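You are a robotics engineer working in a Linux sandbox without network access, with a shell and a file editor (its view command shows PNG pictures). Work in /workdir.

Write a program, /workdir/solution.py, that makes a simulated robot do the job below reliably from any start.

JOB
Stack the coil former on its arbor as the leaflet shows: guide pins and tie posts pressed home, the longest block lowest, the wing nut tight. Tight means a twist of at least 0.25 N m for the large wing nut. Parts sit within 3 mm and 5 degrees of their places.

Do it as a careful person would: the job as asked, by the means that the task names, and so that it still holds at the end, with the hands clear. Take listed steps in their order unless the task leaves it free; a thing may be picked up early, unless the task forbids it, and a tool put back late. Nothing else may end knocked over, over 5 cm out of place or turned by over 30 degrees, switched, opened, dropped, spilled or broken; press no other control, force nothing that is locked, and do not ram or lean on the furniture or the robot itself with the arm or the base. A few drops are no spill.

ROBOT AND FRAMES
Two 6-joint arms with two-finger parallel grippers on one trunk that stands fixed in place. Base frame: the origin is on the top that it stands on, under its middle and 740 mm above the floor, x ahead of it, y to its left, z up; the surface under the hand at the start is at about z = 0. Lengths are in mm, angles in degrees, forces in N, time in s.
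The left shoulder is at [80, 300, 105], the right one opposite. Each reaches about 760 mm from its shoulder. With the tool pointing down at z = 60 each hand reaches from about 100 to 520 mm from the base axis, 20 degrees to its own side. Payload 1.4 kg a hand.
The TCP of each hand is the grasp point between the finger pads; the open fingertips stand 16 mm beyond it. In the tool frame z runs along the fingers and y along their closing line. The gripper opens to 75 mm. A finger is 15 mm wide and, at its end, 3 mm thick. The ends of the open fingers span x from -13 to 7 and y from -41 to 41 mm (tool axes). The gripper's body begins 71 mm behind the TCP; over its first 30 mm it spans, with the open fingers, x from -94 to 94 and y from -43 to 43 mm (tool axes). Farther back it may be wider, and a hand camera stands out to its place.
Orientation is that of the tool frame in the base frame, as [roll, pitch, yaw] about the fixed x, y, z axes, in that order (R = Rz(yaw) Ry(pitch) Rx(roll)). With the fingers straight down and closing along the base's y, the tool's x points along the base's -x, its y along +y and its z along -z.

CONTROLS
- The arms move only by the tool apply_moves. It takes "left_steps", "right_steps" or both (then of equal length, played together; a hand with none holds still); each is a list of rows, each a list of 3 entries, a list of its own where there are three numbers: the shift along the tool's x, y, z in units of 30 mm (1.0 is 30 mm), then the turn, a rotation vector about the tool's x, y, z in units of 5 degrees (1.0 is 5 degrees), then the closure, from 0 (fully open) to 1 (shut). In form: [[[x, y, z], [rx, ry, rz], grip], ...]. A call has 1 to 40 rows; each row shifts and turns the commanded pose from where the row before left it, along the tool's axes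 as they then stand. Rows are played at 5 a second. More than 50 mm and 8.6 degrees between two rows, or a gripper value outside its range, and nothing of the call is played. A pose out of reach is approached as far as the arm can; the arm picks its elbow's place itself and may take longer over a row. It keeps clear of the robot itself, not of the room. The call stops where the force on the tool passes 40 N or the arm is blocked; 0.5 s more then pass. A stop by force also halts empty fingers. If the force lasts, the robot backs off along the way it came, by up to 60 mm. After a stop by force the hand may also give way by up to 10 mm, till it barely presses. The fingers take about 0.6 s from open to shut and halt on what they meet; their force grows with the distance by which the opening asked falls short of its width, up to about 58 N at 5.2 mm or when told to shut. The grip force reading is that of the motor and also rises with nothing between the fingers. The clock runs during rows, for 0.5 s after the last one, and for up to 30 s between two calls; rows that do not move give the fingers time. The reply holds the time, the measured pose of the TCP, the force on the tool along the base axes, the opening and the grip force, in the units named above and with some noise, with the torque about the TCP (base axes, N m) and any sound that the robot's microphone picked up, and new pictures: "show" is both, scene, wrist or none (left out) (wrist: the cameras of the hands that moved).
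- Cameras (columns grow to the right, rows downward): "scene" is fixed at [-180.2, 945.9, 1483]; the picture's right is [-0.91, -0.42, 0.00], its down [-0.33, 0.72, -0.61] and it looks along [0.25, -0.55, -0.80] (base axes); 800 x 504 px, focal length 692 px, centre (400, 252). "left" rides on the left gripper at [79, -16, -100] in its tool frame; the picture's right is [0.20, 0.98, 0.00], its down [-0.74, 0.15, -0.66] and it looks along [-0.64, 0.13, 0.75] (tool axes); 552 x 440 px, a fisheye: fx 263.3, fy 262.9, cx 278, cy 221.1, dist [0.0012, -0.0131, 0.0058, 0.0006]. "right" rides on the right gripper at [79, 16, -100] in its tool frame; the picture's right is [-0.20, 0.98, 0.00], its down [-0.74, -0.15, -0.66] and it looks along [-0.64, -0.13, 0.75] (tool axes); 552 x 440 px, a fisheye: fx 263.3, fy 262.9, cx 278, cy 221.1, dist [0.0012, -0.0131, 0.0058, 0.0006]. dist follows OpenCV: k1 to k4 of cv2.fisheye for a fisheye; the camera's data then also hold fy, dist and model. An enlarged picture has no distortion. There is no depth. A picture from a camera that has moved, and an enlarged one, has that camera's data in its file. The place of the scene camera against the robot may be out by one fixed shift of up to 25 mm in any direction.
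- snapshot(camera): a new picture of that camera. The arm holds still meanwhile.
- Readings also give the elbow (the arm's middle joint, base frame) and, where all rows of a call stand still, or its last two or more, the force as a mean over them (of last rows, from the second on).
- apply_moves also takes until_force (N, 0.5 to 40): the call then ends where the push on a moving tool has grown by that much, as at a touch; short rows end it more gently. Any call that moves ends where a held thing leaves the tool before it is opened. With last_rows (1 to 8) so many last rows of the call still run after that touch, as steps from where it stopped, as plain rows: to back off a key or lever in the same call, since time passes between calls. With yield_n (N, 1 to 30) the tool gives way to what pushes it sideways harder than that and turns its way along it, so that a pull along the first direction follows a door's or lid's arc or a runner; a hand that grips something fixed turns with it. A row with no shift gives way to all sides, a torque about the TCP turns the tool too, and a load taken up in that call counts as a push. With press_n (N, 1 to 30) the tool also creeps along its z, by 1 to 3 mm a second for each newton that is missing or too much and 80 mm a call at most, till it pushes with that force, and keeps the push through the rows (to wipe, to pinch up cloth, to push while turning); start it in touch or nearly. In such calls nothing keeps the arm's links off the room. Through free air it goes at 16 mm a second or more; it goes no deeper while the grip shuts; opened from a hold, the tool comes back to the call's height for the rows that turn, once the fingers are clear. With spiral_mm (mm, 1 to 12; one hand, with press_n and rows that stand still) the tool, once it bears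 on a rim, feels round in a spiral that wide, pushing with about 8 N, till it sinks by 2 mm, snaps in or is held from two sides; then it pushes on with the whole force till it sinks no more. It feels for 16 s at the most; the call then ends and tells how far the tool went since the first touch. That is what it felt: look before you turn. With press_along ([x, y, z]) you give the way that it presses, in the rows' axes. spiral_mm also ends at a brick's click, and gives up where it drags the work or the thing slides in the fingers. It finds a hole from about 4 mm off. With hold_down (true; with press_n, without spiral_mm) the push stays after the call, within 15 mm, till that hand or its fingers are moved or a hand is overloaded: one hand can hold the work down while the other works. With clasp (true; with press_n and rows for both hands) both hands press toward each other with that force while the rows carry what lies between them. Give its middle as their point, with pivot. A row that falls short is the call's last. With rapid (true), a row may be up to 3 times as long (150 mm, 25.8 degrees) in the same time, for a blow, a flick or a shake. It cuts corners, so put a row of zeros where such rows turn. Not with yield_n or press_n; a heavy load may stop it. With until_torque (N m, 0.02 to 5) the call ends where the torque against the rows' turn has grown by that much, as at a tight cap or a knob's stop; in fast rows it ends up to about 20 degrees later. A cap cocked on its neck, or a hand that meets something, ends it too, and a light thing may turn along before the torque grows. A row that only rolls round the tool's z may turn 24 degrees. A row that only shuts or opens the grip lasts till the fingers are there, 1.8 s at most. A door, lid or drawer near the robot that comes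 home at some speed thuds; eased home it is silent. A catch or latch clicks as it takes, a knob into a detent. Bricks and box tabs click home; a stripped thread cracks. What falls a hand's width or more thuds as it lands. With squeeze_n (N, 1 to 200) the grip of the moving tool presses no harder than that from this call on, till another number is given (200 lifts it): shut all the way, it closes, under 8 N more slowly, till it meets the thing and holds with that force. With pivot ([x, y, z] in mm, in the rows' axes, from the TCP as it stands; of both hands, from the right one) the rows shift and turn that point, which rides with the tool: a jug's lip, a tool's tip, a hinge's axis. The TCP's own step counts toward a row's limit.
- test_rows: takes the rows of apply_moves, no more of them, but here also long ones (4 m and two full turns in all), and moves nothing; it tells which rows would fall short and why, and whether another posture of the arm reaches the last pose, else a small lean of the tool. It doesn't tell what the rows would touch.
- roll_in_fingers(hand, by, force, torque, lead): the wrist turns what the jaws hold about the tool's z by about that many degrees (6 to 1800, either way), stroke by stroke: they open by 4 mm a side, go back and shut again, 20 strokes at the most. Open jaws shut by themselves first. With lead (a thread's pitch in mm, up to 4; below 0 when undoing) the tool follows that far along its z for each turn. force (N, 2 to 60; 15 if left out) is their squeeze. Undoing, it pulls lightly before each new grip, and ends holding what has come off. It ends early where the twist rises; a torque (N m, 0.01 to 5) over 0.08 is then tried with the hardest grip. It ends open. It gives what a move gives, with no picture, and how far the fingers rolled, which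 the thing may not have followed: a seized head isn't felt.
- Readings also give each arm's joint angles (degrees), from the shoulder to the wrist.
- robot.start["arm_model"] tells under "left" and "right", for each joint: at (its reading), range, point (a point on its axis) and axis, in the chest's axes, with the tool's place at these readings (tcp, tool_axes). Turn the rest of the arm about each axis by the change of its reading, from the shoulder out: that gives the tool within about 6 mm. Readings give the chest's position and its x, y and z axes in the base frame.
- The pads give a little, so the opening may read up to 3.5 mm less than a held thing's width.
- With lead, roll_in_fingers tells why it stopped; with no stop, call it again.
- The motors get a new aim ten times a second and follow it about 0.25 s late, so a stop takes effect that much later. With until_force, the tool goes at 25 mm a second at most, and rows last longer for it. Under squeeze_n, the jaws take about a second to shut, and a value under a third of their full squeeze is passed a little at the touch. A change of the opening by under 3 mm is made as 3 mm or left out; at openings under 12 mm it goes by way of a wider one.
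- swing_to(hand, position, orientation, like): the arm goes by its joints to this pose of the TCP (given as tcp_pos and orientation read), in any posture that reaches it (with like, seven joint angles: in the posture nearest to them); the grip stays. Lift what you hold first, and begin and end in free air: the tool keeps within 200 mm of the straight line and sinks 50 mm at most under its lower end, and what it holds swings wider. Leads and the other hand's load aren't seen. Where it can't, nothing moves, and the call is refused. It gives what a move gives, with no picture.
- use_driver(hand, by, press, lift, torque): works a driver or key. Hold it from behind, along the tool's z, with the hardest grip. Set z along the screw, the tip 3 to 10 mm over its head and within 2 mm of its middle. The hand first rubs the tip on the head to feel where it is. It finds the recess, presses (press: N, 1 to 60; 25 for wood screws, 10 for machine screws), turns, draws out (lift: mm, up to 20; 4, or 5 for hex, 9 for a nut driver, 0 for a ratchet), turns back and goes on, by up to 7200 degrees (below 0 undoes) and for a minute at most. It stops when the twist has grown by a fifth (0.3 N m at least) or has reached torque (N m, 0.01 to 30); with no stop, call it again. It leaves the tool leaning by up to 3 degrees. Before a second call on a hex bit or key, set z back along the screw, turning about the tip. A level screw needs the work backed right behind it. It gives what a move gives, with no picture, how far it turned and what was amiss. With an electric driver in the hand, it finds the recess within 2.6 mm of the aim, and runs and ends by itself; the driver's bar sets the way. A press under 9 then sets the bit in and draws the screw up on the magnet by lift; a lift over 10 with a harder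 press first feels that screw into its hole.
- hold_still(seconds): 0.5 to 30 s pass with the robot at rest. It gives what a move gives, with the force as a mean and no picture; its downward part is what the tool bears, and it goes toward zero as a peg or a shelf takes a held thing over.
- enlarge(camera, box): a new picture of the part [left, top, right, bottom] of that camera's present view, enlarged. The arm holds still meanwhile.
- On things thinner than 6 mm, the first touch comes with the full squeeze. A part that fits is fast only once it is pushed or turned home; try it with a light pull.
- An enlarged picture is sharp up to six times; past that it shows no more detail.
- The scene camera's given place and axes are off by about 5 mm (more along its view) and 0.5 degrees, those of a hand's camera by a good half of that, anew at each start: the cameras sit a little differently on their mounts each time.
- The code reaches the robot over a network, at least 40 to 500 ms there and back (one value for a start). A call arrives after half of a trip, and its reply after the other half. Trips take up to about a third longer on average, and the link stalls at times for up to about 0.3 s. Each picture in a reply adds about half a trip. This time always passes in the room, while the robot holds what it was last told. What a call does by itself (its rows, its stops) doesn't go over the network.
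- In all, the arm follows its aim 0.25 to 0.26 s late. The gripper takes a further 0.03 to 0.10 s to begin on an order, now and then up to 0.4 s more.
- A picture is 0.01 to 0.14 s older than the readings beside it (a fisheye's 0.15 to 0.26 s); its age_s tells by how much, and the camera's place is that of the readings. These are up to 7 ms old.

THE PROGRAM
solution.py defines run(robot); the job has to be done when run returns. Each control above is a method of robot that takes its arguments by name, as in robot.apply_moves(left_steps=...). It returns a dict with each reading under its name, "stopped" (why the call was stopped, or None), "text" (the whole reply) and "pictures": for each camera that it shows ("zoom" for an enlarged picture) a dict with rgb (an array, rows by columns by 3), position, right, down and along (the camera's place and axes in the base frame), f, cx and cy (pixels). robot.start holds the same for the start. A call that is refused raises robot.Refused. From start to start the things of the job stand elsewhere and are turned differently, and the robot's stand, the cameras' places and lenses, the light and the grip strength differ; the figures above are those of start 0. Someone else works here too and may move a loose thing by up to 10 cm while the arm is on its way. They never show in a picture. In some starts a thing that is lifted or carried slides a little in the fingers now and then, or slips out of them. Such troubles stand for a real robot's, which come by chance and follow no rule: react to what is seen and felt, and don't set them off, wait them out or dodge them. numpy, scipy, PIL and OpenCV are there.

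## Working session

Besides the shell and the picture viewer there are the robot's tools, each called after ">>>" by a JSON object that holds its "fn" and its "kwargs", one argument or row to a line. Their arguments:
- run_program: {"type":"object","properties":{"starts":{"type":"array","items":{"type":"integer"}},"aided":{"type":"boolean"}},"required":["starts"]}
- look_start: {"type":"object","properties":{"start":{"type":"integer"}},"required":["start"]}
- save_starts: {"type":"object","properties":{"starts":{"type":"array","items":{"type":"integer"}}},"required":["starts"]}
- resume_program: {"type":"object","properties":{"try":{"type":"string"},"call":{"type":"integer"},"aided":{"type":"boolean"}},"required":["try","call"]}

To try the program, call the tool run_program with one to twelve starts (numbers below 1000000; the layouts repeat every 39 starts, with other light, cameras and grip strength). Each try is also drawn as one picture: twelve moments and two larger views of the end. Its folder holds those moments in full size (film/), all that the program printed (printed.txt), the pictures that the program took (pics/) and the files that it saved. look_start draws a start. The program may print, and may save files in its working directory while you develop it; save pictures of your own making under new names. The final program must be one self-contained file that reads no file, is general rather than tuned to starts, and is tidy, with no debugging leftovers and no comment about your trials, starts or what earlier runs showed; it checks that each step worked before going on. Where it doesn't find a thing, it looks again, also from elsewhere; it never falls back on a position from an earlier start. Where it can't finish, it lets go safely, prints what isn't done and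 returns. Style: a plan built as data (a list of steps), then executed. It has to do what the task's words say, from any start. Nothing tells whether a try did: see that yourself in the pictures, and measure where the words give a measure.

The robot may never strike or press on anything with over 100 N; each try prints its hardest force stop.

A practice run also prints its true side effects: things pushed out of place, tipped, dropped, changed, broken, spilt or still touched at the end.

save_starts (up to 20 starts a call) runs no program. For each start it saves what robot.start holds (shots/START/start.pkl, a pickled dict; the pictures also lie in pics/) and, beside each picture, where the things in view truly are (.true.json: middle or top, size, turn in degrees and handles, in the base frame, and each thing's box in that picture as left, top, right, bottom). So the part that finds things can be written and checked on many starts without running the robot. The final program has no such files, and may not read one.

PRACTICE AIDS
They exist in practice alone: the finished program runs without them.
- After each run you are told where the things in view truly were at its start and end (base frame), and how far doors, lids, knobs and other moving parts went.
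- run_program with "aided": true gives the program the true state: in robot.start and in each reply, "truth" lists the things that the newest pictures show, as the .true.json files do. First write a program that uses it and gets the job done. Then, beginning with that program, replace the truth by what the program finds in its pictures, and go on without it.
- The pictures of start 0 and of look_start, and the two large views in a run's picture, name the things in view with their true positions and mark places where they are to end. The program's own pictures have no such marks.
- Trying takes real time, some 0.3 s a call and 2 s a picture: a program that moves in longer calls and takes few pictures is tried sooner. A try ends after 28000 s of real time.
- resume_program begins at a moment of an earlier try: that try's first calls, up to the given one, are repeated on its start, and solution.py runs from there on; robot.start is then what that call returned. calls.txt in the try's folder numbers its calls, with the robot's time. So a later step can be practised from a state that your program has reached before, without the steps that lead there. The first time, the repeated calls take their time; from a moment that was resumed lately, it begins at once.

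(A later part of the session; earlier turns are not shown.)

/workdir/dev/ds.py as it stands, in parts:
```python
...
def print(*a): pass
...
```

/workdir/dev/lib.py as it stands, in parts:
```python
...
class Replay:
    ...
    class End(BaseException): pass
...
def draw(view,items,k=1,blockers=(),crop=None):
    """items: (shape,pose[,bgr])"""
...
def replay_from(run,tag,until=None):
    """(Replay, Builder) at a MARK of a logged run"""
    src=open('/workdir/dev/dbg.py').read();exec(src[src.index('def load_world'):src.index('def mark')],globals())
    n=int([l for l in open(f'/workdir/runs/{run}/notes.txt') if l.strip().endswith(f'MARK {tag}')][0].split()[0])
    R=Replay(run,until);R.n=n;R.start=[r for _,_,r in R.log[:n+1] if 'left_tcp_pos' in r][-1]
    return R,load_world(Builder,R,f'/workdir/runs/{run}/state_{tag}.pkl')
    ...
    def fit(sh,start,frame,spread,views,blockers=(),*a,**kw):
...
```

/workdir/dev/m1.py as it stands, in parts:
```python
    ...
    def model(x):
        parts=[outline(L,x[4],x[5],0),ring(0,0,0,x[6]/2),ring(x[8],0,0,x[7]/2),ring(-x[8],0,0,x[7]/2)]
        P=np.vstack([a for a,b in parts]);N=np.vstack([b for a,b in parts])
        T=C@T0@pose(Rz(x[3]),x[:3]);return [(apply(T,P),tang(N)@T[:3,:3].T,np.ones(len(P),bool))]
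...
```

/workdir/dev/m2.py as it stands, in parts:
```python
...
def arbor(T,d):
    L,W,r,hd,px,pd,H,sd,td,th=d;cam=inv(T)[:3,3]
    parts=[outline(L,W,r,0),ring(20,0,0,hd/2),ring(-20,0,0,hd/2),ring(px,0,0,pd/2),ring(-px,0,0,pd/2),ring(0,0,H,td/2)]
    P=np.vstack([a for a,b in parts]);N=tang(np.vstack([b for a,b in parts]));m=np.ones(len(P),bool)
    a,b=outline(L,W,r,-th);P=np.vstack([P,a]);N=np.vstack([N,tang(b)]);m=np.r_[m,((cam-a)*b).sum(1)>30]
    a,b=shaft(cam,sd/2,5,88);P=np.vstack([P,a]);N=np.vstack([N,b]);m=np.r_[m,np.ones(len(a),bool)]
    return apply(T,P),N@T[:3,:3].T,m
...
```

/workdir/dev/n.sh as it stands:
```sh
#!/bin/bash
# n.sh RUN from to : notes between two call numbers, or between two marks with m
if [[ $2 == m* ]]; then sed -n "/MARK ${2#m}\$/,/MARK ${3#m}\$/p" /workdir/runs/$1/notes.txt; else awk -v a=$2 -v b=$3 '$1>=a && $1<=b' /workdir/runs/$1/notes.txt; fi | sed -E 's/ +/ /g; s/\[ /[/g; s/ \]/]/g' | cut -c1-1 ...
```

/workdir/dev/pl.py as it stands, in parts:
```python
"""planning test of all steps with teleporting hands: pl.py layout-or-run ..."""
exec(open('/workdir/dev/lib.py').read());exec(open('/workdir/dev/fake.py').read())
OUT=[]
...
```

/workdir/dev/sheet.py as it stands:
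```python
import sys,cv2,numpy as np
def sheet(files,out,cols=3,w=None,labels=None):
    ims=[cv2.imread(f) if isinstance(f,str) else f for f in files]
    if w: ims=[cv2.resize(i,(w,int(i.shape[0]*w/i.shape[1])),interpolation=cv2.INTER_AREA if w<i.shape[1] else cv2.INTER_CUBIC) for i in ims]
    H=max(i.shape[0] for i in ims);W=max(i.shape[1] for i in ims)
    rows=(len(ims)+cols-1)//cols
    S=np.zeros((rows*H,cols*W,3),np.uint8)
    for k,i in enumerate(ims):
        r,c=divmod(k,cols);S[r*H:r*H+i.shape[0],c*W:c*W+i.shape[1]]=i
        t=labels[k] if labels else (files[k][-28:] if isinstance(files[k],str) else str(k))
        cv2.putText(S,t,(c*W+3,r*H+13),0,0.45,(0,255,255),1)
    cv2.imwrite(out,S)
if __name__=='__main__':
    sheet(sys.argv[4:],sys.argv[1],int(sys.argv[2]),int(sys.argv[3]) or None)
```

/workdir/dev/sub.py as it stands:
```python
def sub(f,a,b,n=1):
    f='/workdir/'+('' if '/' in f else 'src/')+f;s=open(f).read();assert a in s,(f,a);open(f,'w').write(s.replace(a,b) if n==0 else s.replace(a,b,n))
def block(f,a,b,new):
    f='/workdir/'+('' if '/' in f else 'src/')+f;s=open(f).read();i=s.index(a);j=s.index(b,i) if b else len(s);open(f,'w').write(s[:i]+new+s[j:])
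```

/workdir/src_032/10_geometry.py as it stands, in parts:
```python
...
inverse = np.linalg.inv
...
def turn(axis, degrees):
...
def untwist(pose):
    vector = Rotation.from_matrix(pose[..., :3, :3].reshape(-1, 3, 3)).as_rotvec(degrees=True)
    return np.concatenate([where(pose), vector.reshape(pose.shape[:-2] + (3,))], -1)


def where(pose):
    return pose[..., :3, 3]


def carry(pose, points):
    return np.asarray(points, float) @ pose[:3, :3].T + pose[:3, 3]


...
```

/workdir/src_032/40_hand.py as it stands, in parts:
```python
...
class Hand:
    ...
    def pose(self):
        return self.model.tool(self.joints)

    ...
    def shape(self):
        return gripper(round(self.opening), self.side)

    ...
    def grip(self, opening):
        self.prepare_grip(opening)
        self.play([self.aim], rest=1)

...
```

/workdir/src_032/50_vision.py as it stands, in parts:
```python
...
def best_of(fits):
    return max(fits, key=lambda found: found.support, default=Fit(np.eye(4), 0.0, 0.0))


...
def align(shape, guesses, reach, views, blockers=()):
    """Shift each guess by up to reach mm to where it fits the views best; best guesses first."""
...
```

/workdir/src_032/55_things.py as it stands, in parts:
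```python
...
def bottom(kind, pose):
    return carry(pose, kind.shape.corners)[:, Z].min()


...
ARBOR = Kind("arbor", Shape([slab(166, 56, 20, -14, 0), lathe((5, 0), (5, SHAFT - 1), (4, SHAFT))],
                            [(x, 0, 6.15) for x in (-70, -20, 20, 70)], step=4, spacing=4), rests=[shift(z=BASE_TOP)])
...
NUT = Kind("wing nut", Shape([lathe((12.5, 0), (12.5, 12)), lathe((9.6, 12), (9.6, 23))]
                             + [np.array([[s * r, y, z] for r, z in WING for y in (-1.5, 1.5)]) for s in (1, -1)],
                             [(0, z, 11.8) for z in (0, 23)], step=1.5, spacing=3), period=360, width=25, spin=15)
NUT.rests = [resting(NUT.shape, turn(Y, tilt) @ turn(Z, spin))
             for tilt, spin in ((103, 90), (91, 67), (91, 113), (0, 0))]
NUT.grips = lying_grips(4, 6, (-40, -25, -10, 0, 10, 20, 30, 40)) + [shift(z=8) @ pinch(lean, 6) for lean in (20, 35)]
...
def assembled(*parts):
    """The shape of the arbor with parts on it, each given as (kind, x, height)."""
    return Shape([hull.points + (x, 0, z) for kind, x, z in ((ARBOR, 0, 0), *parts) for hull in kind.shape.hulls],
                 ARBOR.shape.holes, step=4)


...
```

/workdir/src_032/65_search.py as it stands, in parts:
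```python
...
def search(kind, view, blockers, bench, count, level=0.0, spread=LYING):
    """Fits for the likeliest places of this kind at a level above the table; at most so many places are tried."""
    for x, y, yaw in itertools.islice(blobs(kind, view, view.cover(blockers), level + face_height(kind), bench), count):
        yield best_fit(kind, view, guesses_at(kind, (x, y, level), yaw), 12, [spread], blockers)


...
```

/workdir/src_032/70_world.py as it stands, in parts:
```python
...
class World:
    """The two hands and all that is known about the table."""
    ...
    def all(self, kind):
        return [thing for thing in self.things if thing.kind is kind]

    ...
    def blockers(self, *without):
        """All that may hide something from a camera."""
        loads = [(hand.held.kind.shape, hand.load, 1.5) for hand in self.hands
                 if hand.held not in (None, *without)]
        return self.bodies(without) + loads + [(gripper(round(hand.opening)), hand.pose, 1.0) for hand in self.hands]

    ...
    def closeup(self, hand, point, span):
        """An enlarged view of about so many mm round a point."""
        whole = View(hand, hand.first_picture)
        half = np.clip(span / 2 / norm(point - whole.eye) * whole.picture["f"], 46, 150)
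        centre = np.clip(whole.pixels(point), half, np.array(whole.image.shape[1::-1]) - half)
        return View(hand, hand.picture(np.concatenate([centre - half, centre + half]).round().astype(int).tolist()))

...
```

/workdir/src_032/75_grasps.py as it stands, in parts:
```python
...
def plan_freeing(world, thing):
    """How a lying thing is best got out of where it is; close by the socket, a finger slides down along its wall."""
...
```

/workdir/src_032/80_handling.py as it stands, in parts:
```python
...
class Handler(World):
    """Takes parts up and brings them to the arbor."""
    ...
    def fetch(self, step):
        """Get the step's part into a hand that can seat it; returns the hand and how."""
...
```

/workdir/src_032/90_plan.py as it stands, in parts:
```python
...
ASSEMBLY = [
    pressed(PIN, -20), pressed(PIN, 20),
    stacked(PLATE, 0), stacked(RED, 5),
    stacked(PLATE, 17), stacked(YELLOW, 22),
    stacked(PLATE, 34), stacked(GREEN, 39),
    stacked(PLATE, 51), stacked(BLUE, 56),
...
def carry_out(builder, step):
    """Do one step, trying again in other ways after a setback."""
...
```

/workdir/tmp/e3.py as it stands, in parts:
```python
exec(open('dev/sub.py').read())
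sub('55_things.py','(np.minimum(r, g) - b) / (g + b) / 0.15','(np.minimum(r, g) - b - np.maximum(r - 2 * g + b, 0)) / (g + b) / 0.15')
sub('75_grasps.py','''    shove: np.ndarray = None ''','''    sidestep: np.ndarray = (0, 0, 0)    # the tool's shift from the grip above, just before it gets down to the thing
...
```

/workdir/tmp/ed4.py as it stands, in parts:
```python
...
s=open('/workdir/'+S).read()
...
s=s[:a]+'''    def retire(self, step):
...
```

View /workdir/tmp/s.png

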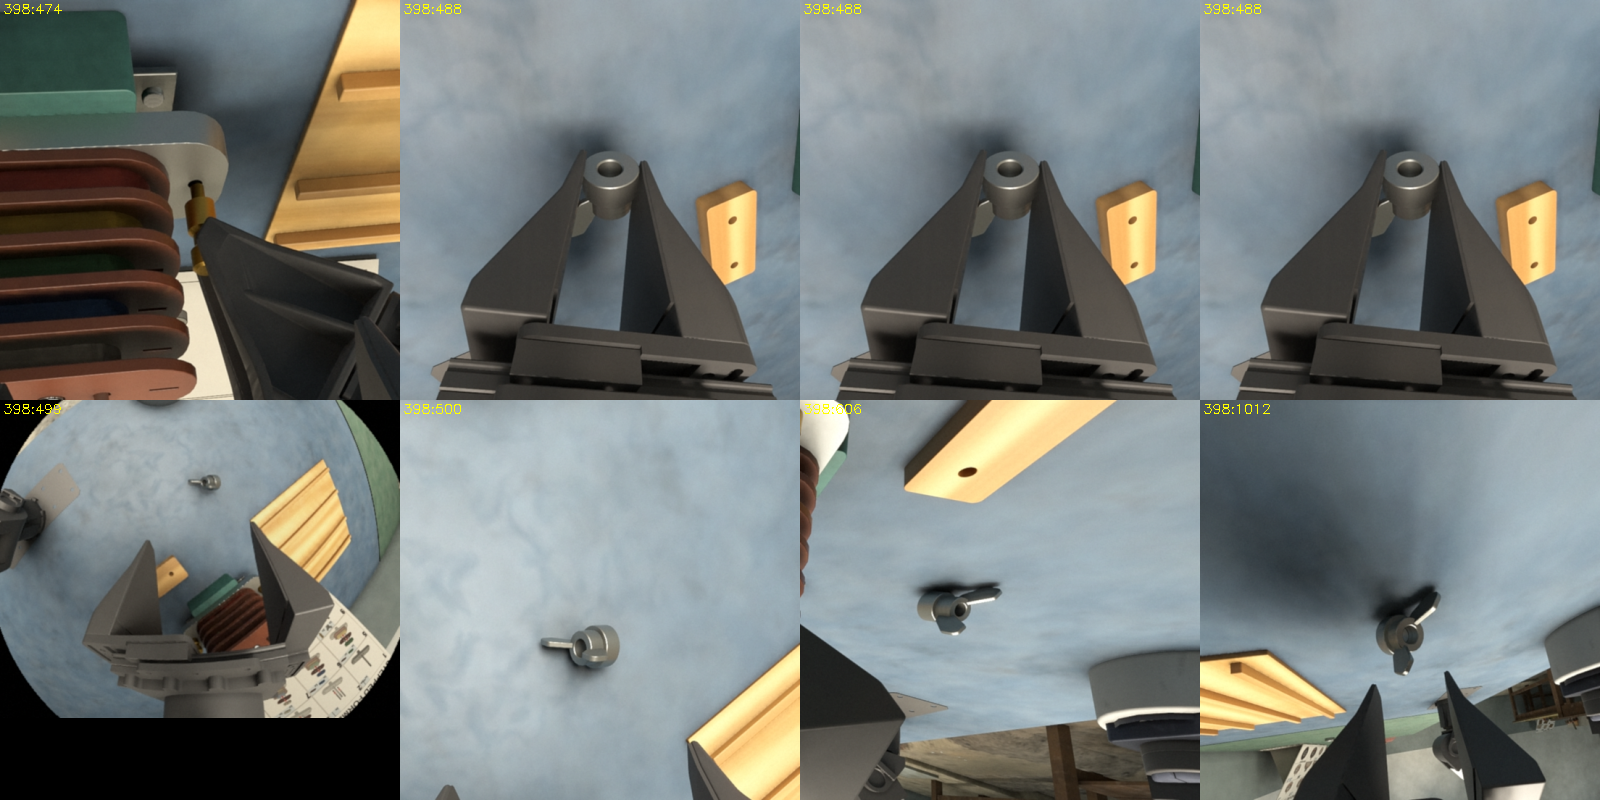

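```bash
cd /workdir && export OMP_NUM_THREADS=1 && dev/n.sh 032_start390 466 500 | cut -c1-150; cat > tmp/h1.py <<'EOF'
exec(open('/workdir/dev/lib.py').read())
IM=[]
def probe(s,hand,watched=False):
    kind=hand.held.kind;middle=carry(hand.load,kind.shape.middle);v=s.closeup(hand,middle,150);B=s.blockers(hand.held)
    G=[hand.pose@turn(Y,t)@hand.hold@turn(Z,r) for t in range(-40,41,5) for r in range(-90,90,10)]
    F=best_of(fit(kind.shape,g,hand.pose,(4,1,4,5,10,5),[v],B) for g in align(kind.shape,G,9,[v],B)[:12])
    print(R.n,F.support,F.seen,'tool',untwist(inverse(hand.pose)@F.pose@inverse(hand.hold)),'own',untwist(inverse(hand.load)@F.pose))
    IM.append(draw(v,[(kind.shape,hand.load),(kind.shape,F.pose,(0,255,0))],2,B,(middle,500)))
    raise R.End()
Handler.sight_load=probe
for run in sys.argv[1:]:
    R,W=replay_from(run,15)
    try: W.fetch(ASSEMBLY[15])
    except R.End as e: print(e)
    except Setback as e: print(e)
sheet(IM,'/workdir/tmp/s.png',3,500)
EOF
python tmp/h1.py 032_start398 032_start390 032_start410
```

```text
469 1118s load 0.85 [-3.3 -0.2 -1.4 0.6 2.7 -5.3] w 24.5
469 1118s placing 4 low 108.0
473 1131s load 0.82 [0.1 -0.3 0.3 -2.6 2.4 0.3] w 24.5 at [0.2 -0.1 144.5 2.2 0.3 2.9] F 0.17
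474 1137s dip 120.0 11 [-1.3 -0.2 119.5 -2. 1.5 0.1] F 2.4
475 1140s dip 120.0 -2.5 [-0.9 -1.5 121.1 -0. 0.2 0.1] F -0.3
477 1140s load 0.78 [-1.8 -0. -1.1 9.2 11.5 1.5] w 22.6 at [-3.2 -0.6 120.7 12.5 0.7 -7.9] F -0.3
477 1140s Setback: the right arm cannot reach so far.
478 1140s load 0.71 [0. -0. 0. 0. 0. 0.] w 22.6
478 1140s Setback: the wing nut does not show well in the fingers.
479 1140s load 0.67 [0. -0. 0. 0. 0. 0.] w 22.6
479 1140s Setback: the wing nut does not show well in the fingers.
485 1169s again 0.73 [0.8 0.2 2. -0. -2.7 0.2]
485 1169s put down at [289. -16. 13.]
485 1169s choose wing nut left 19 lean -50 [-3. 10. 10.] at [279. 2. 12.]
488 1183s again 0.83 [2.3 1.5 -6.1 1.9 0.3 0.5]
492 1192s load 0.69 [1.6 -0.9 0.4 -2.8 2.4 2.2] w 22.3
492 1192s placing 9 low 99.0
496 1204s load 0.84 [0.3 -0.3 -0.1 -0.7 -0.9 -0.7] w 22.3 at [1.9 1.1 148.4 0.6 0.9 -0.2] F -0.83
497 1210s dip 120.0 11 [1.4 1.3 119.7 -0.9 -1.1 -0.5] F 2.4
498 1211s dip 120.0 -2.5 [-0.3 -2.3 125.9 -0.3 -0.4 -0.2] F -1.1
500 1211s load 0.85 [0.2 -0.2 -0.4 -0.9 0.6 -0.5] w 22.3 at [1. -1.2 125.4 -1.1 0.3 -0.5] F -1.1
call 482: swing_to but log has apply_moves
call 463: swing_to but log has apply_moves
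call 420: swing_to but log has apply_movesTraceback (most recent call last):
  File "/workdir/tmp/h1.py", line 16, in <module>
    sheet(IM,'/workdir/tmp/s.png',3,500)
    ~~~~~^^^^^^^^^^^^^^^^^^^^^^^^^^^^^^^
  File "/workdir/dev/sheet.py", line 5, in sheet
    H=max(i.shape[0] for i in ims);W=max(i.shape[1] for i in ims)
ValueError: max() iterable argument is empty
```

View /workdir/tmp/s.png

```text
The path /workdir/tmp/s.png does not exist. Please provide a valid path.
```

```bash
cd /workdir && export OMP_NUM_THREADS=1 && sed -i "s/    R,W=replay_from(run,15)/    R,W=replay_from(run,15);W.hands[0].anchored=W.hands[1].anchored=True/" tmp/h1.py && python tmp/h1.py 032_start398 032_start390 032_start410
```

```text
488 0.6068376068376067 0.46062992125984253 tool [ -0.21   2.79   1.33  15.37   2.7  -10.28] own [ -0.25  -0.82   0.04  -0.06  10.62 -15.37]

469 0.8571428571428571 0.4357976653696498 tool [-3.37 -0.01 -1.35  2.3   2.84 -5.89] own [-1.15  1.28  2.91  1.22  6.42 -2.3 ]

426 0.8952380952380953 0.4117647058823529 tool [-4.5  -0.29  0.91 -3.98  2.72  2.43] own [ 0.34 -0.83  4.05  2.   -3.05  3.98]
```

View /workdir/tmp/s.png

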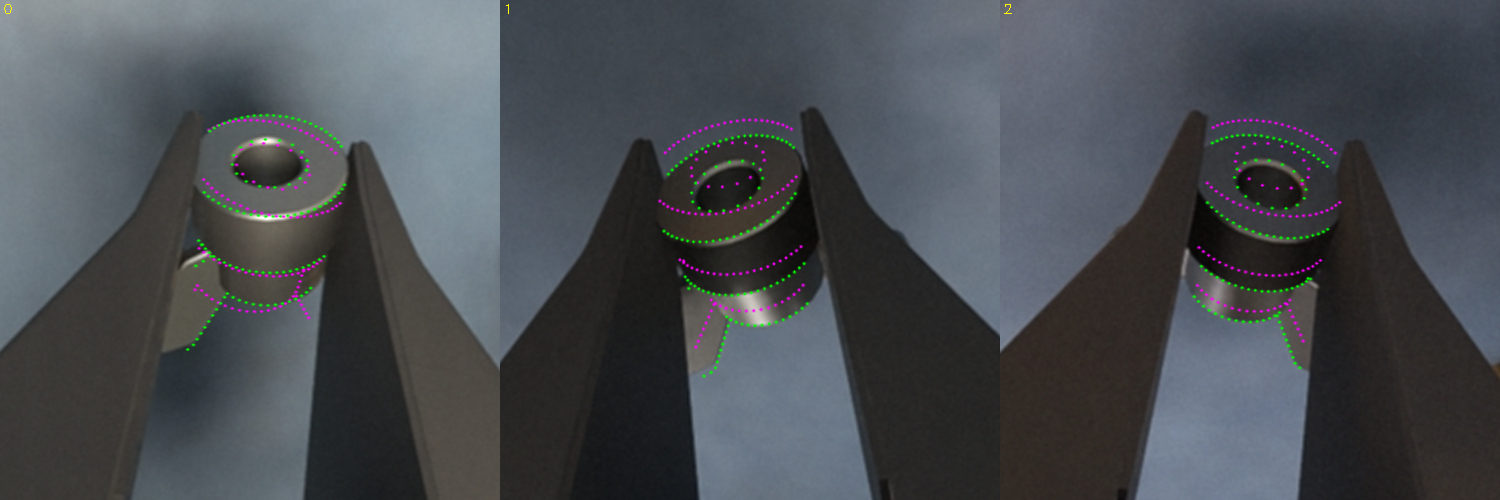

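```bash
cd /workdir && export OMP_NUM_THREADS=1 && python - <<'EOF'
exec(open('dev/sub.py').read())
sub('55_things.py','(91, 113), (0, 0))]','(91, 113), (64, 0), (0, 0))]')
EOF
cat > tmp/h2.py <<'EOF'
exec(open('/workdir/dev/lib.py').read())
IM=[]
R,W=replay_from('032_start398',15);W.hands[0].anchored=W.hands[1].anchored=True
_l=World.locate
def loc(s,kind,pose,view,B,*a):
    F=_l(s,kind,pose,view,B,*a);print(R.n,'locate',F and (F.support,untwist(F.pose),F.pose[2,2],bottom(kind,F.pose)))
    IM.append(draw(view,[(kind.shape,pose)]+([(kind.shape,F.pose,(0,255,0))] if F else []),2,B,(carry(pose,kind.shape.middle),400)));return F
World.locate=loc
_c=Handler.choose
def ch(s,st):
    g=_c(s,st);print(R.n,'choose',g.rating,g.hand and (g.hand.name,(g.thing.pose@g.grip)[:3].round(2),g.grip[:3].round(2)));return g
Handler.choose=ch
try: carry_out(W,ASSEMBLY[15])
except R.End as e: print(e)
nut=W.all(NUT)[0]
if nut.pose is not None: g=plan_freeing(W,nut);print('free',g.rating)
sheet(IM,'/workdir/tmp/s.png',3,400)
EOF
python tmp/h2.py; dev/n.sh 032_start399 178 300 | cut -c1-130
```

```text
480 choose 7.527247805392381 ('left', array([[  0.42,   0.84,   0.33, 205.34],
       [  0.88,  -0.47,   0.08, -70.4 ],
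       [  0.22,   0.26,  -0.94,  22.66]]), array([[ 0.  ,  0.97,  0.26, -2.59],
       [-0.  ,  0.26, -0.97,  9.66],
       [-1.  ,  0.  ,  0.  ,  3.32]]))
483 locate (np.float64(0.6696428571428571), array([209.37, -69.25,  15.64, 100.23, -22.72, -19.09]), np.float64(-0.20919817356535605), np.float64(0.908166772952228))
Setback: the wing nut does not show well in the fingers.
Setback: the wing nut does not show well in the fingers.
Setback: the wing nut does not show well in the fingers.
Setback: the left arm was stopped: stopped in row 7 (left hand): the held thing left the tool; the commanded pose is now the measured one.
500 locate (np.float64(0.5501730103806228), array([ 214.45,  -28.61,   10.76,   65.72,   40.79, -103.52]), np.float64(0.4150943580585385), np.float64(-1.3776276183877805))
500 choose 29.409954696128654 ('right', array([[ -0.46,  -0.88,   0.11, 212.59],
       [ -0.85,   0.47,   0.24, -32.67],
       [ -0.27,   0.02,  -0.96,  24.62]]), array([[  0.64,  -0.  ,   0.77, -10.76],
       [ -0.  ,  -1.  ,   0.  ,  -0.  ],
       [  0.77,  -0.  ,  -0.64,   9.81]]))
call 502: swing_to but log has apply_moves
free 22.68532785940078
179 466s load 1.0 [1.3 0.1 1. -0.2 0. -0.1] w 39.2
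179 466s placing 8 low 25
183 476s load 0.99 [0.4 0.9 -0.6 0.4 -0.2 0.] w 39.2 at [1.2 1.3 144.2 1. -0.5 -0.2] F 0.35
184 481s dip 120.0 11 [4.3 0.8 119.5 -1.1 -1.6 0.3] F 3.6
185 483s dip 120.0 -2.5 [0.8 1.1 123. -0.2 -0.3 0.2] F -0.4
187 483s load 0.98 [-0.1 0.1 0.9 -0. -0.1 0.] w 39.2 at [0.1 0. 122.9 -0.2 -0.2 0.1] F -0.4
188 487s dip 120.0 11 [2.6 0.7 120.1 -1.5 -1. -0.1] F 3.7
189 490s dip 120.0 11 [4.1 0.4 119.8 -0.9 -2. 0.2] F 3.3
190 492s dip 120.0 -2.5 [-0.5 -0.1 122.2 -0.3 -0.2 -0.3] F 0.0
192 492s load 0.98 [-0.3 -0.1 0.5 0. 0. 0.1] w 39.2 at [-0.8 -0.1 122.7 -0.2 -0.2 -0.4] F 0.0
193 496s dip 120.0 11 [1.9 1. 120.5 -1.8 -1.1 0.1] F 4.0
193 496s rub 3
196 508s dip 120.0 11 [3.9 0.7 120.4 -1.1 -2.2 0.2] F 3.5
197 510s dip 120.0 -2.5 [-0.4 -0.1 122.3 -0.3 -0.3 -0.2] F 1.5
199 510s load 0.98 [-0.2 0. 0.5 0. -0. 0.1] w 39.2 at [-0.4 -0. 122.6 -0.2 -0.3 -0.3] F 1.5
200 515s dip 120.0 11 [2.1 0.7 120.5 -1.4 -1.2 -0.1] F 5.2
201 518s dip 120.0 11 [4.1 -0.2 120.5 -0.9 -2.3 0.3] F 3.3
202 520s dip 120.0 -2.5 [0.5 0.5 120. -0.1 -0.3 -0.3] F 1.5
204 520s load 0.97 [-0. 0. 0.2 0. 0. -0.1] w 39.2 at [0.5 0.6 120.4 -0.2 -0.3 -0.2] F 1.5
205 524s dip 120.0 11 [1.5 1.2 121.1 -1.6 -1.1 -0.1] F 4.7
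205 524s rub 3
208 536s dip 120.0 11 [3.5 0.9 121.2 -1.3 -2.5 0.3] F 3.0
209 538s dip 120.0 -2.5 [-0.1 1.2 122. -0.1 -0.3 -0.2] F 0.3
211 538s load 1.0 [0.3 -0. -0.2 -0.1 -0.1 0.1] w 39.2 at [-0.1 1.2 121.8 -0.2 -0.1 -0.3] F 0.3
212 542s dip 120.0 11 [1.3 0.8 121. -1.8 -1.1 -0.1] F 5.3
212 542s Setback: the yellow block does not go on.
214 544s load 1.0 [-0.3 -0.9 -1.3 -0.1 0.3 0.] w 39.2
214 544s placing 9 low 25
219 553s load 0.99 [0.4 0.4 2.3 -0.2 -0.5 -0.] w 39.2 at [-0. 0.7 143.1 -0.4 0.1 -0.4] F -0.98
220 558s dip 120.0 11 [0.1 1.1 107.3 -0.3 0.1 0.3] F 1.0
221 560s dip 98.0 11 [0.2 0.9 89.6 0. -0.4 -0.2] F 2.9
230 574s seated 0.99 [0.2 -0.1 22.2 -0.1 0.1 -0.2]
230 574s MARK 6
230 574s choose plate right 10 lean 40 [9. 0. 15.] at [502. 55. 16.]
233 587s again 0.93 [1.8 -4.1 2.9 0.1 -0.1 -0.3]
238 596s load 0.85 [-0.3 0.1 -0.2 -0.5 0.2 -0.5] w 55.2
238 596s placing 13 low 34
242 606s load 0.9 [-0.2 0.1 -0.4 -0.3 0.6 0.2] w 55.2 at [-1.9 3.8 142.9 0.8 0.6 0.3] F 0.39
243 610s dip 120.0 11 [0.3 1.4 120.1 -1.4 -1.5 -0.3] F 4.9
244 612s dip 120.0 -2.5 [-0.2 1. 124.6 -0.7 -0.5 0.2] F 1.4
246 612s load 0.86 [0. -0.1 0.2 0.2 0.2 0.] w 55.2 at [-0.5 1.1 124.2 -0.8 -0.4 0.] F 1.4
247 616s dip 120.0 11 [-0.2 2. 119.6 -1.4 -1.3 -0.4] F 5.0
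248 619s dip 120.0 11 [0.4 1.3 119.5 -1.6 -1.2 -0.] F 3.9
249 621s dip 120.0 -2.5 [-0.5 1.2 124.4 -0.6 -0.5 0.] F 0.3
251 621s load 0.88 [-0.2 -0. 0.1 -0. 0.7 0.] w 55.2 at [-0.7 1.1 124.3 -0.6 0.2 -0.] F 0.3
252 626s dip 120.0 11 [-0.1 2.1 119.7 -1.1 -0.9 -0.3] F 4.3
252 626s rub 3
255 638s dip 120.0 11 [-0.5 0.5 114.3 -1.1 -0.6 -0.1] F 0.4
256 640s dip 120.0 -2.5 [-0.5 1.6 122.6 -0.2 -0.2 -0.1] F 1.0
258 640s load 0.9 [0. 0. -0.3 0.1 1. 0.1] w 55.2 at [-0.3 1.4 122.9 -0.2 0.8 -0.3] F 1.0
259 644s dip 120.0 11 [0.1 3.8 119.4 -1. -1. -0.4] F 4.7
260 647s dip 120.0 11 [0.1 1.1 119.3 -1.1 -1.4 0.2] F 5.3
261 649s dip 120.0 -2.5 [-0.9 2.4 123.8 -0.1 -0.4 -0.1] F 0.8
263 649s load 0.84 [-0.1 0. 0.3 -0.1 0.3 -0.] w 55.2 at [-1.1 2.5 124.4 -0.1 -0.1 -0.1] F 0.8
264 653s dip 120.0 11 [0. 1.5 120.1 -1.2 -1.1 -0.3] F 3.3
264 653s rub 3
267 665s dip 120.0 11 [-0.6 1.2 120.1 -1.2 -1.5 0.1] F 4.3
268 667s dip 120.0 -2.5 [-1.9 2.3 124. -0.3 -0.5 -0.2] F 1.0
270 667s load 0.84 [-0.1 -0. 0.1 0. 0.4 0.1] w 55.2 at [-2.1 2.5 124. -0.2 -0.1 -0.3] F 1.0
271 671s dip 120.0 11 [-1. 2.3 119.7 -1.5 -1.1 -0.1] F 5.1
271 671s Setback: the plate does not go on.
273 672s load 0.87 [-0.2 0.1 0.1 0.1 0. -0.2] w 55.2
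273 672s placing 15 low 34
278 685s load 0.87 [1.1 -0.1 -1.2 -0.2 0.3 0.2] w 54.8 at [-1.4 1.1 143.9 0.1 -0.1 -0.1] F -1.57
279 689s dip 120.0 11 [0.6 2.7 119.2 -1.5 -1.2 -0.] F 4.5
280 691s dip 120.0 -2.5 [-0.5 2.2 122.7 -0.5 -0.5 0.2] F 0.5
282 691s load 0.93 [-0.8 -0. 0.5 0.3 0.7 -0.] w 54.8 at [-0.7 1.9 122.5 -0.7 0.2 -0.] F 0.5
283 696s dip 120.0 11 [-0.6 1.9 119.2 -1.3 -1.2 -0.3] F 4.9
284 699s dip 120.0 11 [0.5 1.5 119. -1.4 -1.4 -0.1] F 4.5
285 701s dip 120.0 -2.5 [-1.1 1.8 122.7 -0.4 -0.2 0.1] F 0.3
287 701s load 0.95 [0.9 0.1 0.1 -0.1 0.7 0.2] w 54.8 at [-1.6 1.2 123.2 -0.3 0.5 0.] F 0.3
288 705s dip 120.0 11 [-0.5 2.7 119.5 -1. -1.1 -0.3] F 4.1
288 705s rub 3
291 717s dip 120.0 11 [-0.6 1.2 119.5 -1.1 -1.4 -0.1] F 3.1
292 719s dip 120.0 -2.5 [-1.5 1.6 123.5 -0.2 -0.2 -0.3] F 0.7
294 719s load 0.9 [-0.1 -0.1 0.7 0.1 0.7 -0.1] w 54.8 at [-2.2 1.8 123.7 -0.4 0.5 -0.3] F 0.7
295 723s dip 120.0 11 [-0.2 1.8 119.4 -1.4 -0.9 -0.4] F 4.2
296 726s dip 120.0 11 [0.9 2.5 119.3 -1.5 -1.2 0.2] F 3.6
297 728s dip 120.0 -2.5 [-0.7 3.6 124.2 -0.2 -0.2 -0.1] F 0.7
299 728s load 0.95 [-0.1 0. -0.2 0.1 0.7 0.2] w 54.8 at [-0.7 3.4 124.1 -0.1 0.5 -0.3] F 0.7
300 733s dip 120.0 11 [-0.5 3.2 119.2 -1.2 -0.8 0.2] F 3.9
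300 733s rub 3
```

View /workdir/tmp/s.png

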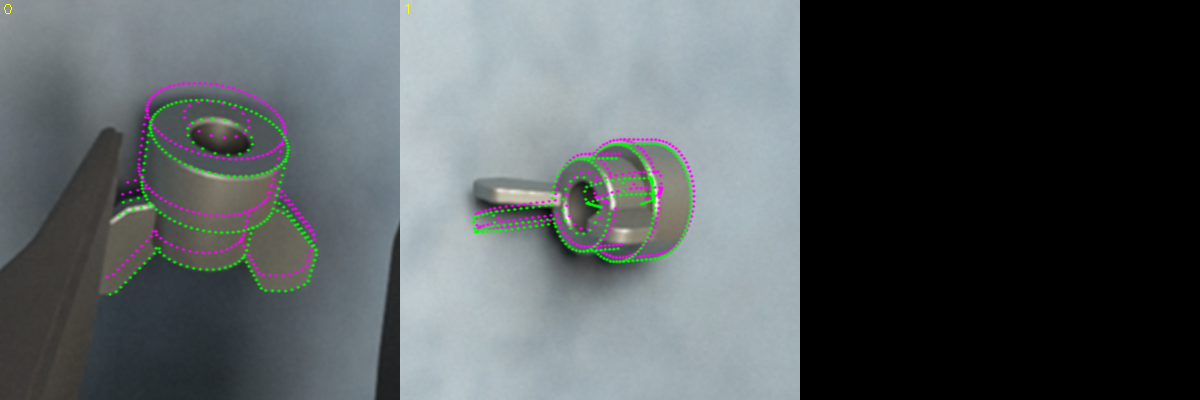

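```bash
cd /workdir && export OMP_NUM_THREADS=1 && cat > tmp/h3.py <<'EOF'
import glob,re,numpy as np
S={'120.0':[],'0':[]}
for f in sorted(glob.glob('/workdir/runs/0[23]*/notes.txt')):
    if int(f.split('/')[3][:3])<27: continue
    cur={}
    for l in open(f):
        if 'placing' in l:
            cur={k:[] for k in S}
            for k in S: S[k].append(cur[k])
        m=re.search(r'dip (120.0|0) (11|5) \[(.*?)\]',l)
        if m and cur: cur[m[1]].append(np.array(m[3].split(),float)[:2])
for k,seqs in S.items():
    print(k,'first rms',np.sqrt(np.mean([s[0]**2 for s in seqs if s],0)))
    for n in (1,2,3,4,6):
        P=[(np.mean(s[:n],0),s[n]) for s in seqs if len(s)>n and abs(np.array(s)).max()<7]
        if len(P)<3: continue
        a,b=map(np.array,zip(*P));g=(a*b).sum()/(a*a).sum()
        print(' n',n,len(P),'gain',g.round(2),'rms',np.sqrt((b**2).sum(1).mean()).round(2),'->',np.sqrt(((b-g*a)**2).sum(1).mean()).round(2))
EOF
python tmp/h3.py; dev/n.sh 032_start411 186 262 | grep -v load | cut -c1-100 | head -40; dev/n.sh 032_start392 418 475 | cut -c1-130
```

```text
120.0 first rms [1.3523764  1.33753366]
 n 1 90 gain 0.48 rms 2.21 -> 1.91
 n 2 49 gain 0.75 rms 2.57 -> 1.81
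 n 3 29 gain 0.9 rms 3.16 -> 1.78
 n 4 18 gain 0.88 rms 3.5 -> 1.95
 n 6 17 gain 0.91 rms 3.53 -> 1.73
0 first rms [1.70304257 1.86306675]
 n 1 93 gain 0.46 rms 2.38 -> 1.93
 n 2 21 gain 1.16 rms 4.09 -> 1.72
 n 3 18 gain 0.63 rms 2.83 -> 1.67
 n 4 13 gain 1.17 rms 4.74 -> 2.18
187 447s placing 9 low 25
192 460s dip 120.0 11 [0.1 2. 119.1 -0.9 -0.9 -0.2] F 4.0
193 462s dip 120.0 -2.5 [0.1 0.3 124. -0.5 -0.1 0.2] F 0.2
196 467s dip 120.0 11 [0.3 1.3 120.1 -1.3 -1. 0.1] F 3.8
197 469s dip 120.0 11 [0. 1.8 119.8 -1.1 -0.8 0.] F 4.8
198 471s dip 120.0 -2.5 [0.4 1.8 123.3 0. -0.2 0.1] F 0.7
201 476s dip 120.0 11 [-0.4 2.6 119.9 -0.7 -0.8 -0.1] F 4.8
201 476s rub 3
204 487s dip 120.0 11 [-0.2 2.4 119.8 -1.2 -0.8 0.] F 4.4
205 489s dip 120.0 -2.5 [0.1 1. 125.2 -0.4 -0.4 -0.] F 1.1
208 493s dip 120.0 11 [-0.9 1.9 120.3 -1. -0.8 -0.1] F 4.0
209 496s dip 120.0 11 [-0.3 1.9 120.3 -1.4 -0.8 0.3] F 4.0
210 497s dip 120.0 -2.5 [-1.1 0.7 125.8 -0.4 -0.3 -0.] F 1.0
213 502s dip 120.0 11 [-0.3 1.9 119.8 -1. -1. 0.2] F 3.8
213 502s rub 3
216 513s dip 120.0 11 [-0.6 2.3 120.1 -1.4 -0.8 -0.2] F 2.9
217 515s dip 120.0 -2.5 [-0.8 1.2 124.4 -0.4 -0.2 0.1] F 0.2
220 519s dip 120.0 11 [-0.8 2.8 120.7 -1.2 -1.1 -0.1] F 4.3
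220 519s Setback: the yellow block does not go on.
221 519s placing 9 low 25
227 534s dip 120.0 11 [-0.6 2.1 119.1 -1.3 -0.8 0.] F 3.6
228 536s dip 120.0 -2.5 [-0.4 1.4 126.5 -0.6 -0.5 0.] F 1.9
231 540s dip 120.0 11 [-1.2 2.4 120.2 -1.3 -1. 0.1] F 4.1
232 542s dip 120.0 11 [-0.6 1.4 120.2 -1.5 -1. 0.] F 3.1
233 544s dip 120.0 -2.5 [0. 0.4 126. -0.5 -0.4 0.1] F 1.1
236 549s dip 120.0 11 [-0.8 2.2 119.5 -1.1 -0.9 -0.1] F 3.4
236 549s rub 3
239 560s dip 120.0 11 [-1.7 1.2 119.4 -1.5 -0.9 -0.1] F 3.6
240 562s dip 120.0 -2.5 [-1.3 0.7 126.1 -0.9 -0.4 0.2] F 0.7
243 566s dip 120.0 11 [-0.8 1.9 120.4 -1.4 -0.9 0.2] F 3.7
244 569s dip 120.0 11 [-1. 1.7 119.8 -1.1 -0.9 -0.1] F 3.1
245 571s dip 120.0 -2.5 [-0.4 -0.3 122.9 -0.6 -0.2 0.2] F 0.9
248 575s dip 120.0 11 [-1.6 1.9 119.6 -1.1 -0.9 -0.1] F 3.6
248 575s rub 3
251 587s dip 120.0 11 [-0.6 1.8 119.3 -1.3 -0.9 0.2] F 3.1
252 589s dip 120.0 -2.5 [-0. 1.1 123. -0.4 -0.3 0.2] F 1.4
255 593s dip 120.0 11 [-1. 1.9 119.7 -1.1 -1. 0.] F 4.2
255 593s Setback: the yellow block does not go on.
257 594s placing 8 low 28
418 1114s load 0.92 [-0.5 -0. 0.7 0.1 -0.3 0.1] w 11.4 at [-0.4 -1.9 26.1 0. 0.4 -0.1] F -1.14
419 1120s dip 0 5 [0.5 -1.9 -2.3 -0.7 0. 0.2] F 0.7
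421 1120s load 0.91 [-0.4 -0. 0.7 -0. -0.1 -0.] w 11.4 at [1.1 -2.8 -3.2 -0.7 0.2 0.2] F 0.7
422 1125s dip 0 5 [0.9 -1.9 -4.1 -0.3 -0.3 0.] F 1.2
424 1125s load 0.93 [-0.5 0. 0.2 1.2 2.5 0.8] w 11.4 at [2. -0.4 -4.9 1.2 -2.9 0.2] F 1.2
424 1125s rub 3
432 1150s Setback: the tie post does not snap in.
435 1153s load 0.8 [-0.2 -0.8 8. 0.3 -0.7 -0.1] w 11.7
435 1153s placing 15 low -10.0
440 1165s load 0.69 [-1.5 -0.3 2. 0. 0.2 -0.1] w 11.7 at [1.6 -1.9 26. -0.5 -0.2 0.3] F -0.92
441 1171s dip 0 5 [1.7 -1.8 -1. -0.5 0.1 0.1] F 0.1
443 1171s load 0.7 [-0.4 -0. 0.7 0. 0.3 0.] w 11.7 at [2. -2.2 -3.3 -0.4 -0.1 0.1] F 0.1
444 1177s dip 0 5 [2.1 -2.2 -1.8 -0.3 -0.3 0.2] F 0.5
446 1177s load 0.69 [-0.8 -0.2 1.1 -0.2 -0.1 -0.2] w 11.7 at [1.8 -2.5 -2.2 -0.6 -0.2 0.3] F 0.5
446 1177s rub 3
450 1193s Setback: the right hand is not where it should push.
452 1196s load 0.71 [-0.3 0.2 0.7 0. -0.1 0.2] w 11.7
452 1196s placing 15 low -10.0
457 1207s load 0.7 [-0.5 -0.1 0.6 0.3 0.2 0.1] w 11.7 at [0.8 -2.6 27.4 -0.2 -0.2 0.1] F -0.98
458 1214s dip 0 5 [0.6 -1.3 -2.3 -0.4 0.2 0.1] F -0.4
460 1214s load 0.69 [-0.3 -0.2 0.2 -0.3 -0.2 -0.3] w 11.7 at [1.2 -1. -3.8 -0.8 0.4 0.2] F -0.4
460 1214s rub 3
464 1229s Setback: the right hand is not where it should push.
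469 1248s again 0.8 [-2. -6. 2.4 -2.8 -0.2 -0.1]
469 1248s put down at [300. 120. 33.]
469 1248s choose tie post right 17 lean 55 [-10. 0. 36.] at [278. 125. 9.]
471 1258s again 0.76 [0.9 -0.7 2.7 0.2 -0.6 0.]
```

```bash
cd /workdir && export OMP_NUM_THREADS=1 && dev/n.sh 032_start392 471 530 | cut -c1-130; cat > tmp/h4.py <<'EOF'
exec(open('/workdir/dev/lib.py').read())
IM=[]
R,W=replay_from('032_start392',13,461);W.hands[0].anchored=W.hands[1].anchored=True
_t=Handler.true_view
def tv(s,hand,point,span,frame):
    o=hand.model.offset.copy();v=_t(s,hand,point,span,frame)
    placed=[t for t in s.things if t.placed];A=s.arbor.pose
    shape=assembled(*((p.kind,*where(inverse(A)@p.pose)[::2].round()) for p in placed));B=s.blockers(s.arbor,*placed)
    Fs=[best_of(fit(ARBOR.shape,A@turn(Z,y),A,(4,4,4,.4,.4,.5),[v],s.blockers(s.arbor),guess=g) for g in align(ARBOR.shape,[A@turn(Z,y)],6,[v],s.blockers(s.arbor))) for y in(-3,0,3)]
    print(R.n,hand.name,hand.model.offset,[(round(F.support,2),untwist(inverse(A)@F.pose)[[0,1,2,5]].round(1)) for F in Fs])
    if R.n in(420,421,423,424,459,460): IM.append(draw(v,[(shape,A,(0,255,0))],1,B))
    return v
Handler.true_view=tv
try: carry_out(W,ASSEMBLY[13])
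except R.End as e: print(e)
sheet(IM,'/workdir/tmp/s.png',3,552)
EOF
python tmp/h4.py | sed 's/np.float64//g;s/array//g'
```

```text
471 1258s again 0.76 [0.9 -0.7 2.7 0.2 -0.6 0.]
476 1268s load 0.79 [-1.4 0.1 -0. 0.2 -2.3 -0.4] w 12.0
476 1268s placing 12 low -10.0
480 1283s load 0.82 [-0.5 0.2 0.1 0.1 2.4 -0.4] w 12.0 at [0.3 -4.6 29. -0.8 2.2 0.5] F 0.34
481 1288s dip 0 5 [0.8 -0.8 -1.5 -0.5 -0. 0.1] F 0.9
483 1288s load 0.84 [0.2 -0.1 -0.3 -0.3 0.8 0.5] w 12.0 at [0.4 -0.6 -1.3 0. 0.8 0.1] F 0.9
483 1288s rub 3
487 1303s HEARD snap
489 1309s MARK 14
489 1309s choose tie post left -7 lean -60 [-12. -0. 39.] at [161. -190. 5.]
492 1319s again 0.78 [-5.7 -2.6 -5. 0.4 1.3 -0.]
497 1330s load 0.75 [1. 0.4 -1.4 0.1 -0.2 0.5] w 11.4
497 1330s placing 7 low -10.0
502 1350s load 0.9 [0.6 -0.1 -0.1 -0.1 -0.4 -0.3] w 11.4 at [1.1 3.3 21.6 -0.3 0.3 0.1] F -1.07
503 1355s dip 0 5 [-0.1 0.2 -1.2 -0.4 -1. 0.2] F 2.5
505 1355s load 0.85 [-0.3 -0. 0.2 -0.3 -0.1 -0.6] w 11.4 at [0.8 -0.3 -1.3 -1. -0.9 0.2] F 2.5
505 1355s rub 3
509 1371s HEARD snap
511 1377s MARK 15
511 1377s choose wing nut right 14 lean 90 [3. 10. 3.] at [240. -81. 11.]
514 1390s again 0.72 [-0.6 0.6 0.2 -1.3 0.7 0.2]
518 1399s load 0.77 [-4. -0.1 1.2 -0.1 1.2 1.8] w 22.6
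518 1399s placing 12 low 108.0
522 1414s load 0.75 [-1.3 -0.1 1.6 -1.7 1.2 0.7] w 22.6 at [0.9 -0.4 141.8 1.2 -1. 1.9] F 0.86
523 1421s dip 120.0 11 [1.2 -0.3 107.8 0.2 -0.2 0.6] F 0.8
527 1426s seated 0.79 [0.3 -0.5 99.7 -0.6 0.3 -2.9]
527 1426s MARK 16
417 left [ 0.62 -0.26  0.32] [((0.86), ([ 0.6, -0.9, -0.8, -1.3])), ((0.87), ([-0.6, -0.7, -0.7, -0. ])), ((0.89), ([-0.5, -0.1, -0.2,  0.4]))]
418 right [ 2.74  0.04 -0.06] [((0.86), ([ 0. , -2.6,  0.4, -2.5])), ((0.95), ([0.1, 0.1, 0.6, 0.1])), ((0.9), ([0. , 2.6, 1. , 2.6]))]
420 left [0.65 0.29 0.36] [((0.73), ([ 1.2, -0.9,  0.6, -2.1])), ((0.91), ([-0.7, -0.7, -0.6,  0.1])), ((0.89), ([1.6, 3. , 2.7, 1.2]))]
421 right [ 3.1   1.29 -0.09] [((0.95), ([-0. , -2.3, -0.3, -2.3])), ((0.95), ([0.1, 0. , 0.3, 0.1])), ((0.85), ([0.2, 2.5, 0.8, 2.5]))]
423 left [0.76 0.19 0.26] [((0.69), ([ 1.4, -0.8,  0.8, -2.2])), ((0.85), ([-0.7, -0.8, -0.6, -0. ])), ((0.78), ([1.5, 3.1, 2.7, 1.4]))]
424 right [ 3.22  0.49 -0.68] [((0.83), ([-0.3, -2.4, -0.6, -2.4])), ((0.95), ([ 0. , -0. ,  0.2,  0. ])), ((0.91), ([-0. ,  2.4,  0.1,  2.4]))]
Setback: the tie post does not snap in.
439 left [ 1.34 -1.05  1.05] [((0.89), ([ 0.3, -0.3,  0.9, -0.7])), ((0.93), ([-0.1, -0.2, -0.2, -0. ])), ((0.92), ([0.3, 0.5, 0.8, 0.1]))]
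440 right [2.91 1.01 0.24] [((0.65), ([-0.2, -2.6,  0.1, -2.6])), ((0.86), ([ 0.2, -0. ,  1. ,  0. ])), ((0.79), ([0.2, 2.5, 1.4, 2.6]))]
442 left [ 0.67 -0.31  1.65] [((0.78), ([ 0.7, -0.3,  0.8, -1.2])), ((0.83), ([-0. , -0.1, -0.1,  0. ])), ((0.84), ([0.6, 1. , 1.9, 0. ]))]
443 right [ 3.26  0.87 -0.74] [((0.86), ([-0.4, -2.6, -0.6, -2.6])), ((0.95), ([ 0.1,  0. ,  0.4, -0. ])), ((0.87), ([0.2, 2.3, 0.8, 2.3]))]
445 left [ 0.74 -0.46  1.58] [((0.76), ([ 0.7, -0.2,  0.8, -1.1])), ((0.74), ([ 0.,  0., -0., -0.])), ((0.75), ([1.1, 2. , 3.5, 0.3]))]
446 right [ 3.74  0.38 -0.57] [((0.86), ([-0.4, -2.6, -0.8, -2.6])), ((0.9), ([ 0. , -0. ,  0.1,  0. ])), ((0.83), ([0.1, 2.4, 0.3, 2.4]))]
Setback: the right hand is not where it should push.
456 left [ 0.7   1.12 -0.19] [((0.77), ([-0.6, -2.9, -1.2, -2.4])), ((0.91), ([-0.9, -1.2, -0.5, -0.3])), ((0.89), ([1.3, 2.8, 1.1, 1.6]))]
457 right [3.84 0.14 0.71] [((0.76), ([-0. , -2.6,  0.5, -2.6])), ((0.86), ([ 0.2, -0.1,  1. , -0. ])), ((0.78), ([0.2, 2.4, 1.5, 2.5]))]
459 left [ 0.43  1.7  -0.08] [((0.97), ([-1.2, -3.7, -0.9, -2.6])), ((0.96), ([-1.1, -1.1, -0.4, -0.1])), ((0.93), ([0.6, 2.9, 1.3, 2.1]))]
460 right [ 1.52  2.54 -0.83] [((0.86), ([-0.1, -2.3, -0.2, -2.3])), ((0.87), ([ 0.1, -0.1,  0.3, -0.1])), ((0.9), ([0.1, 2.4, 0.3, 2.4]))]
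end of log
```

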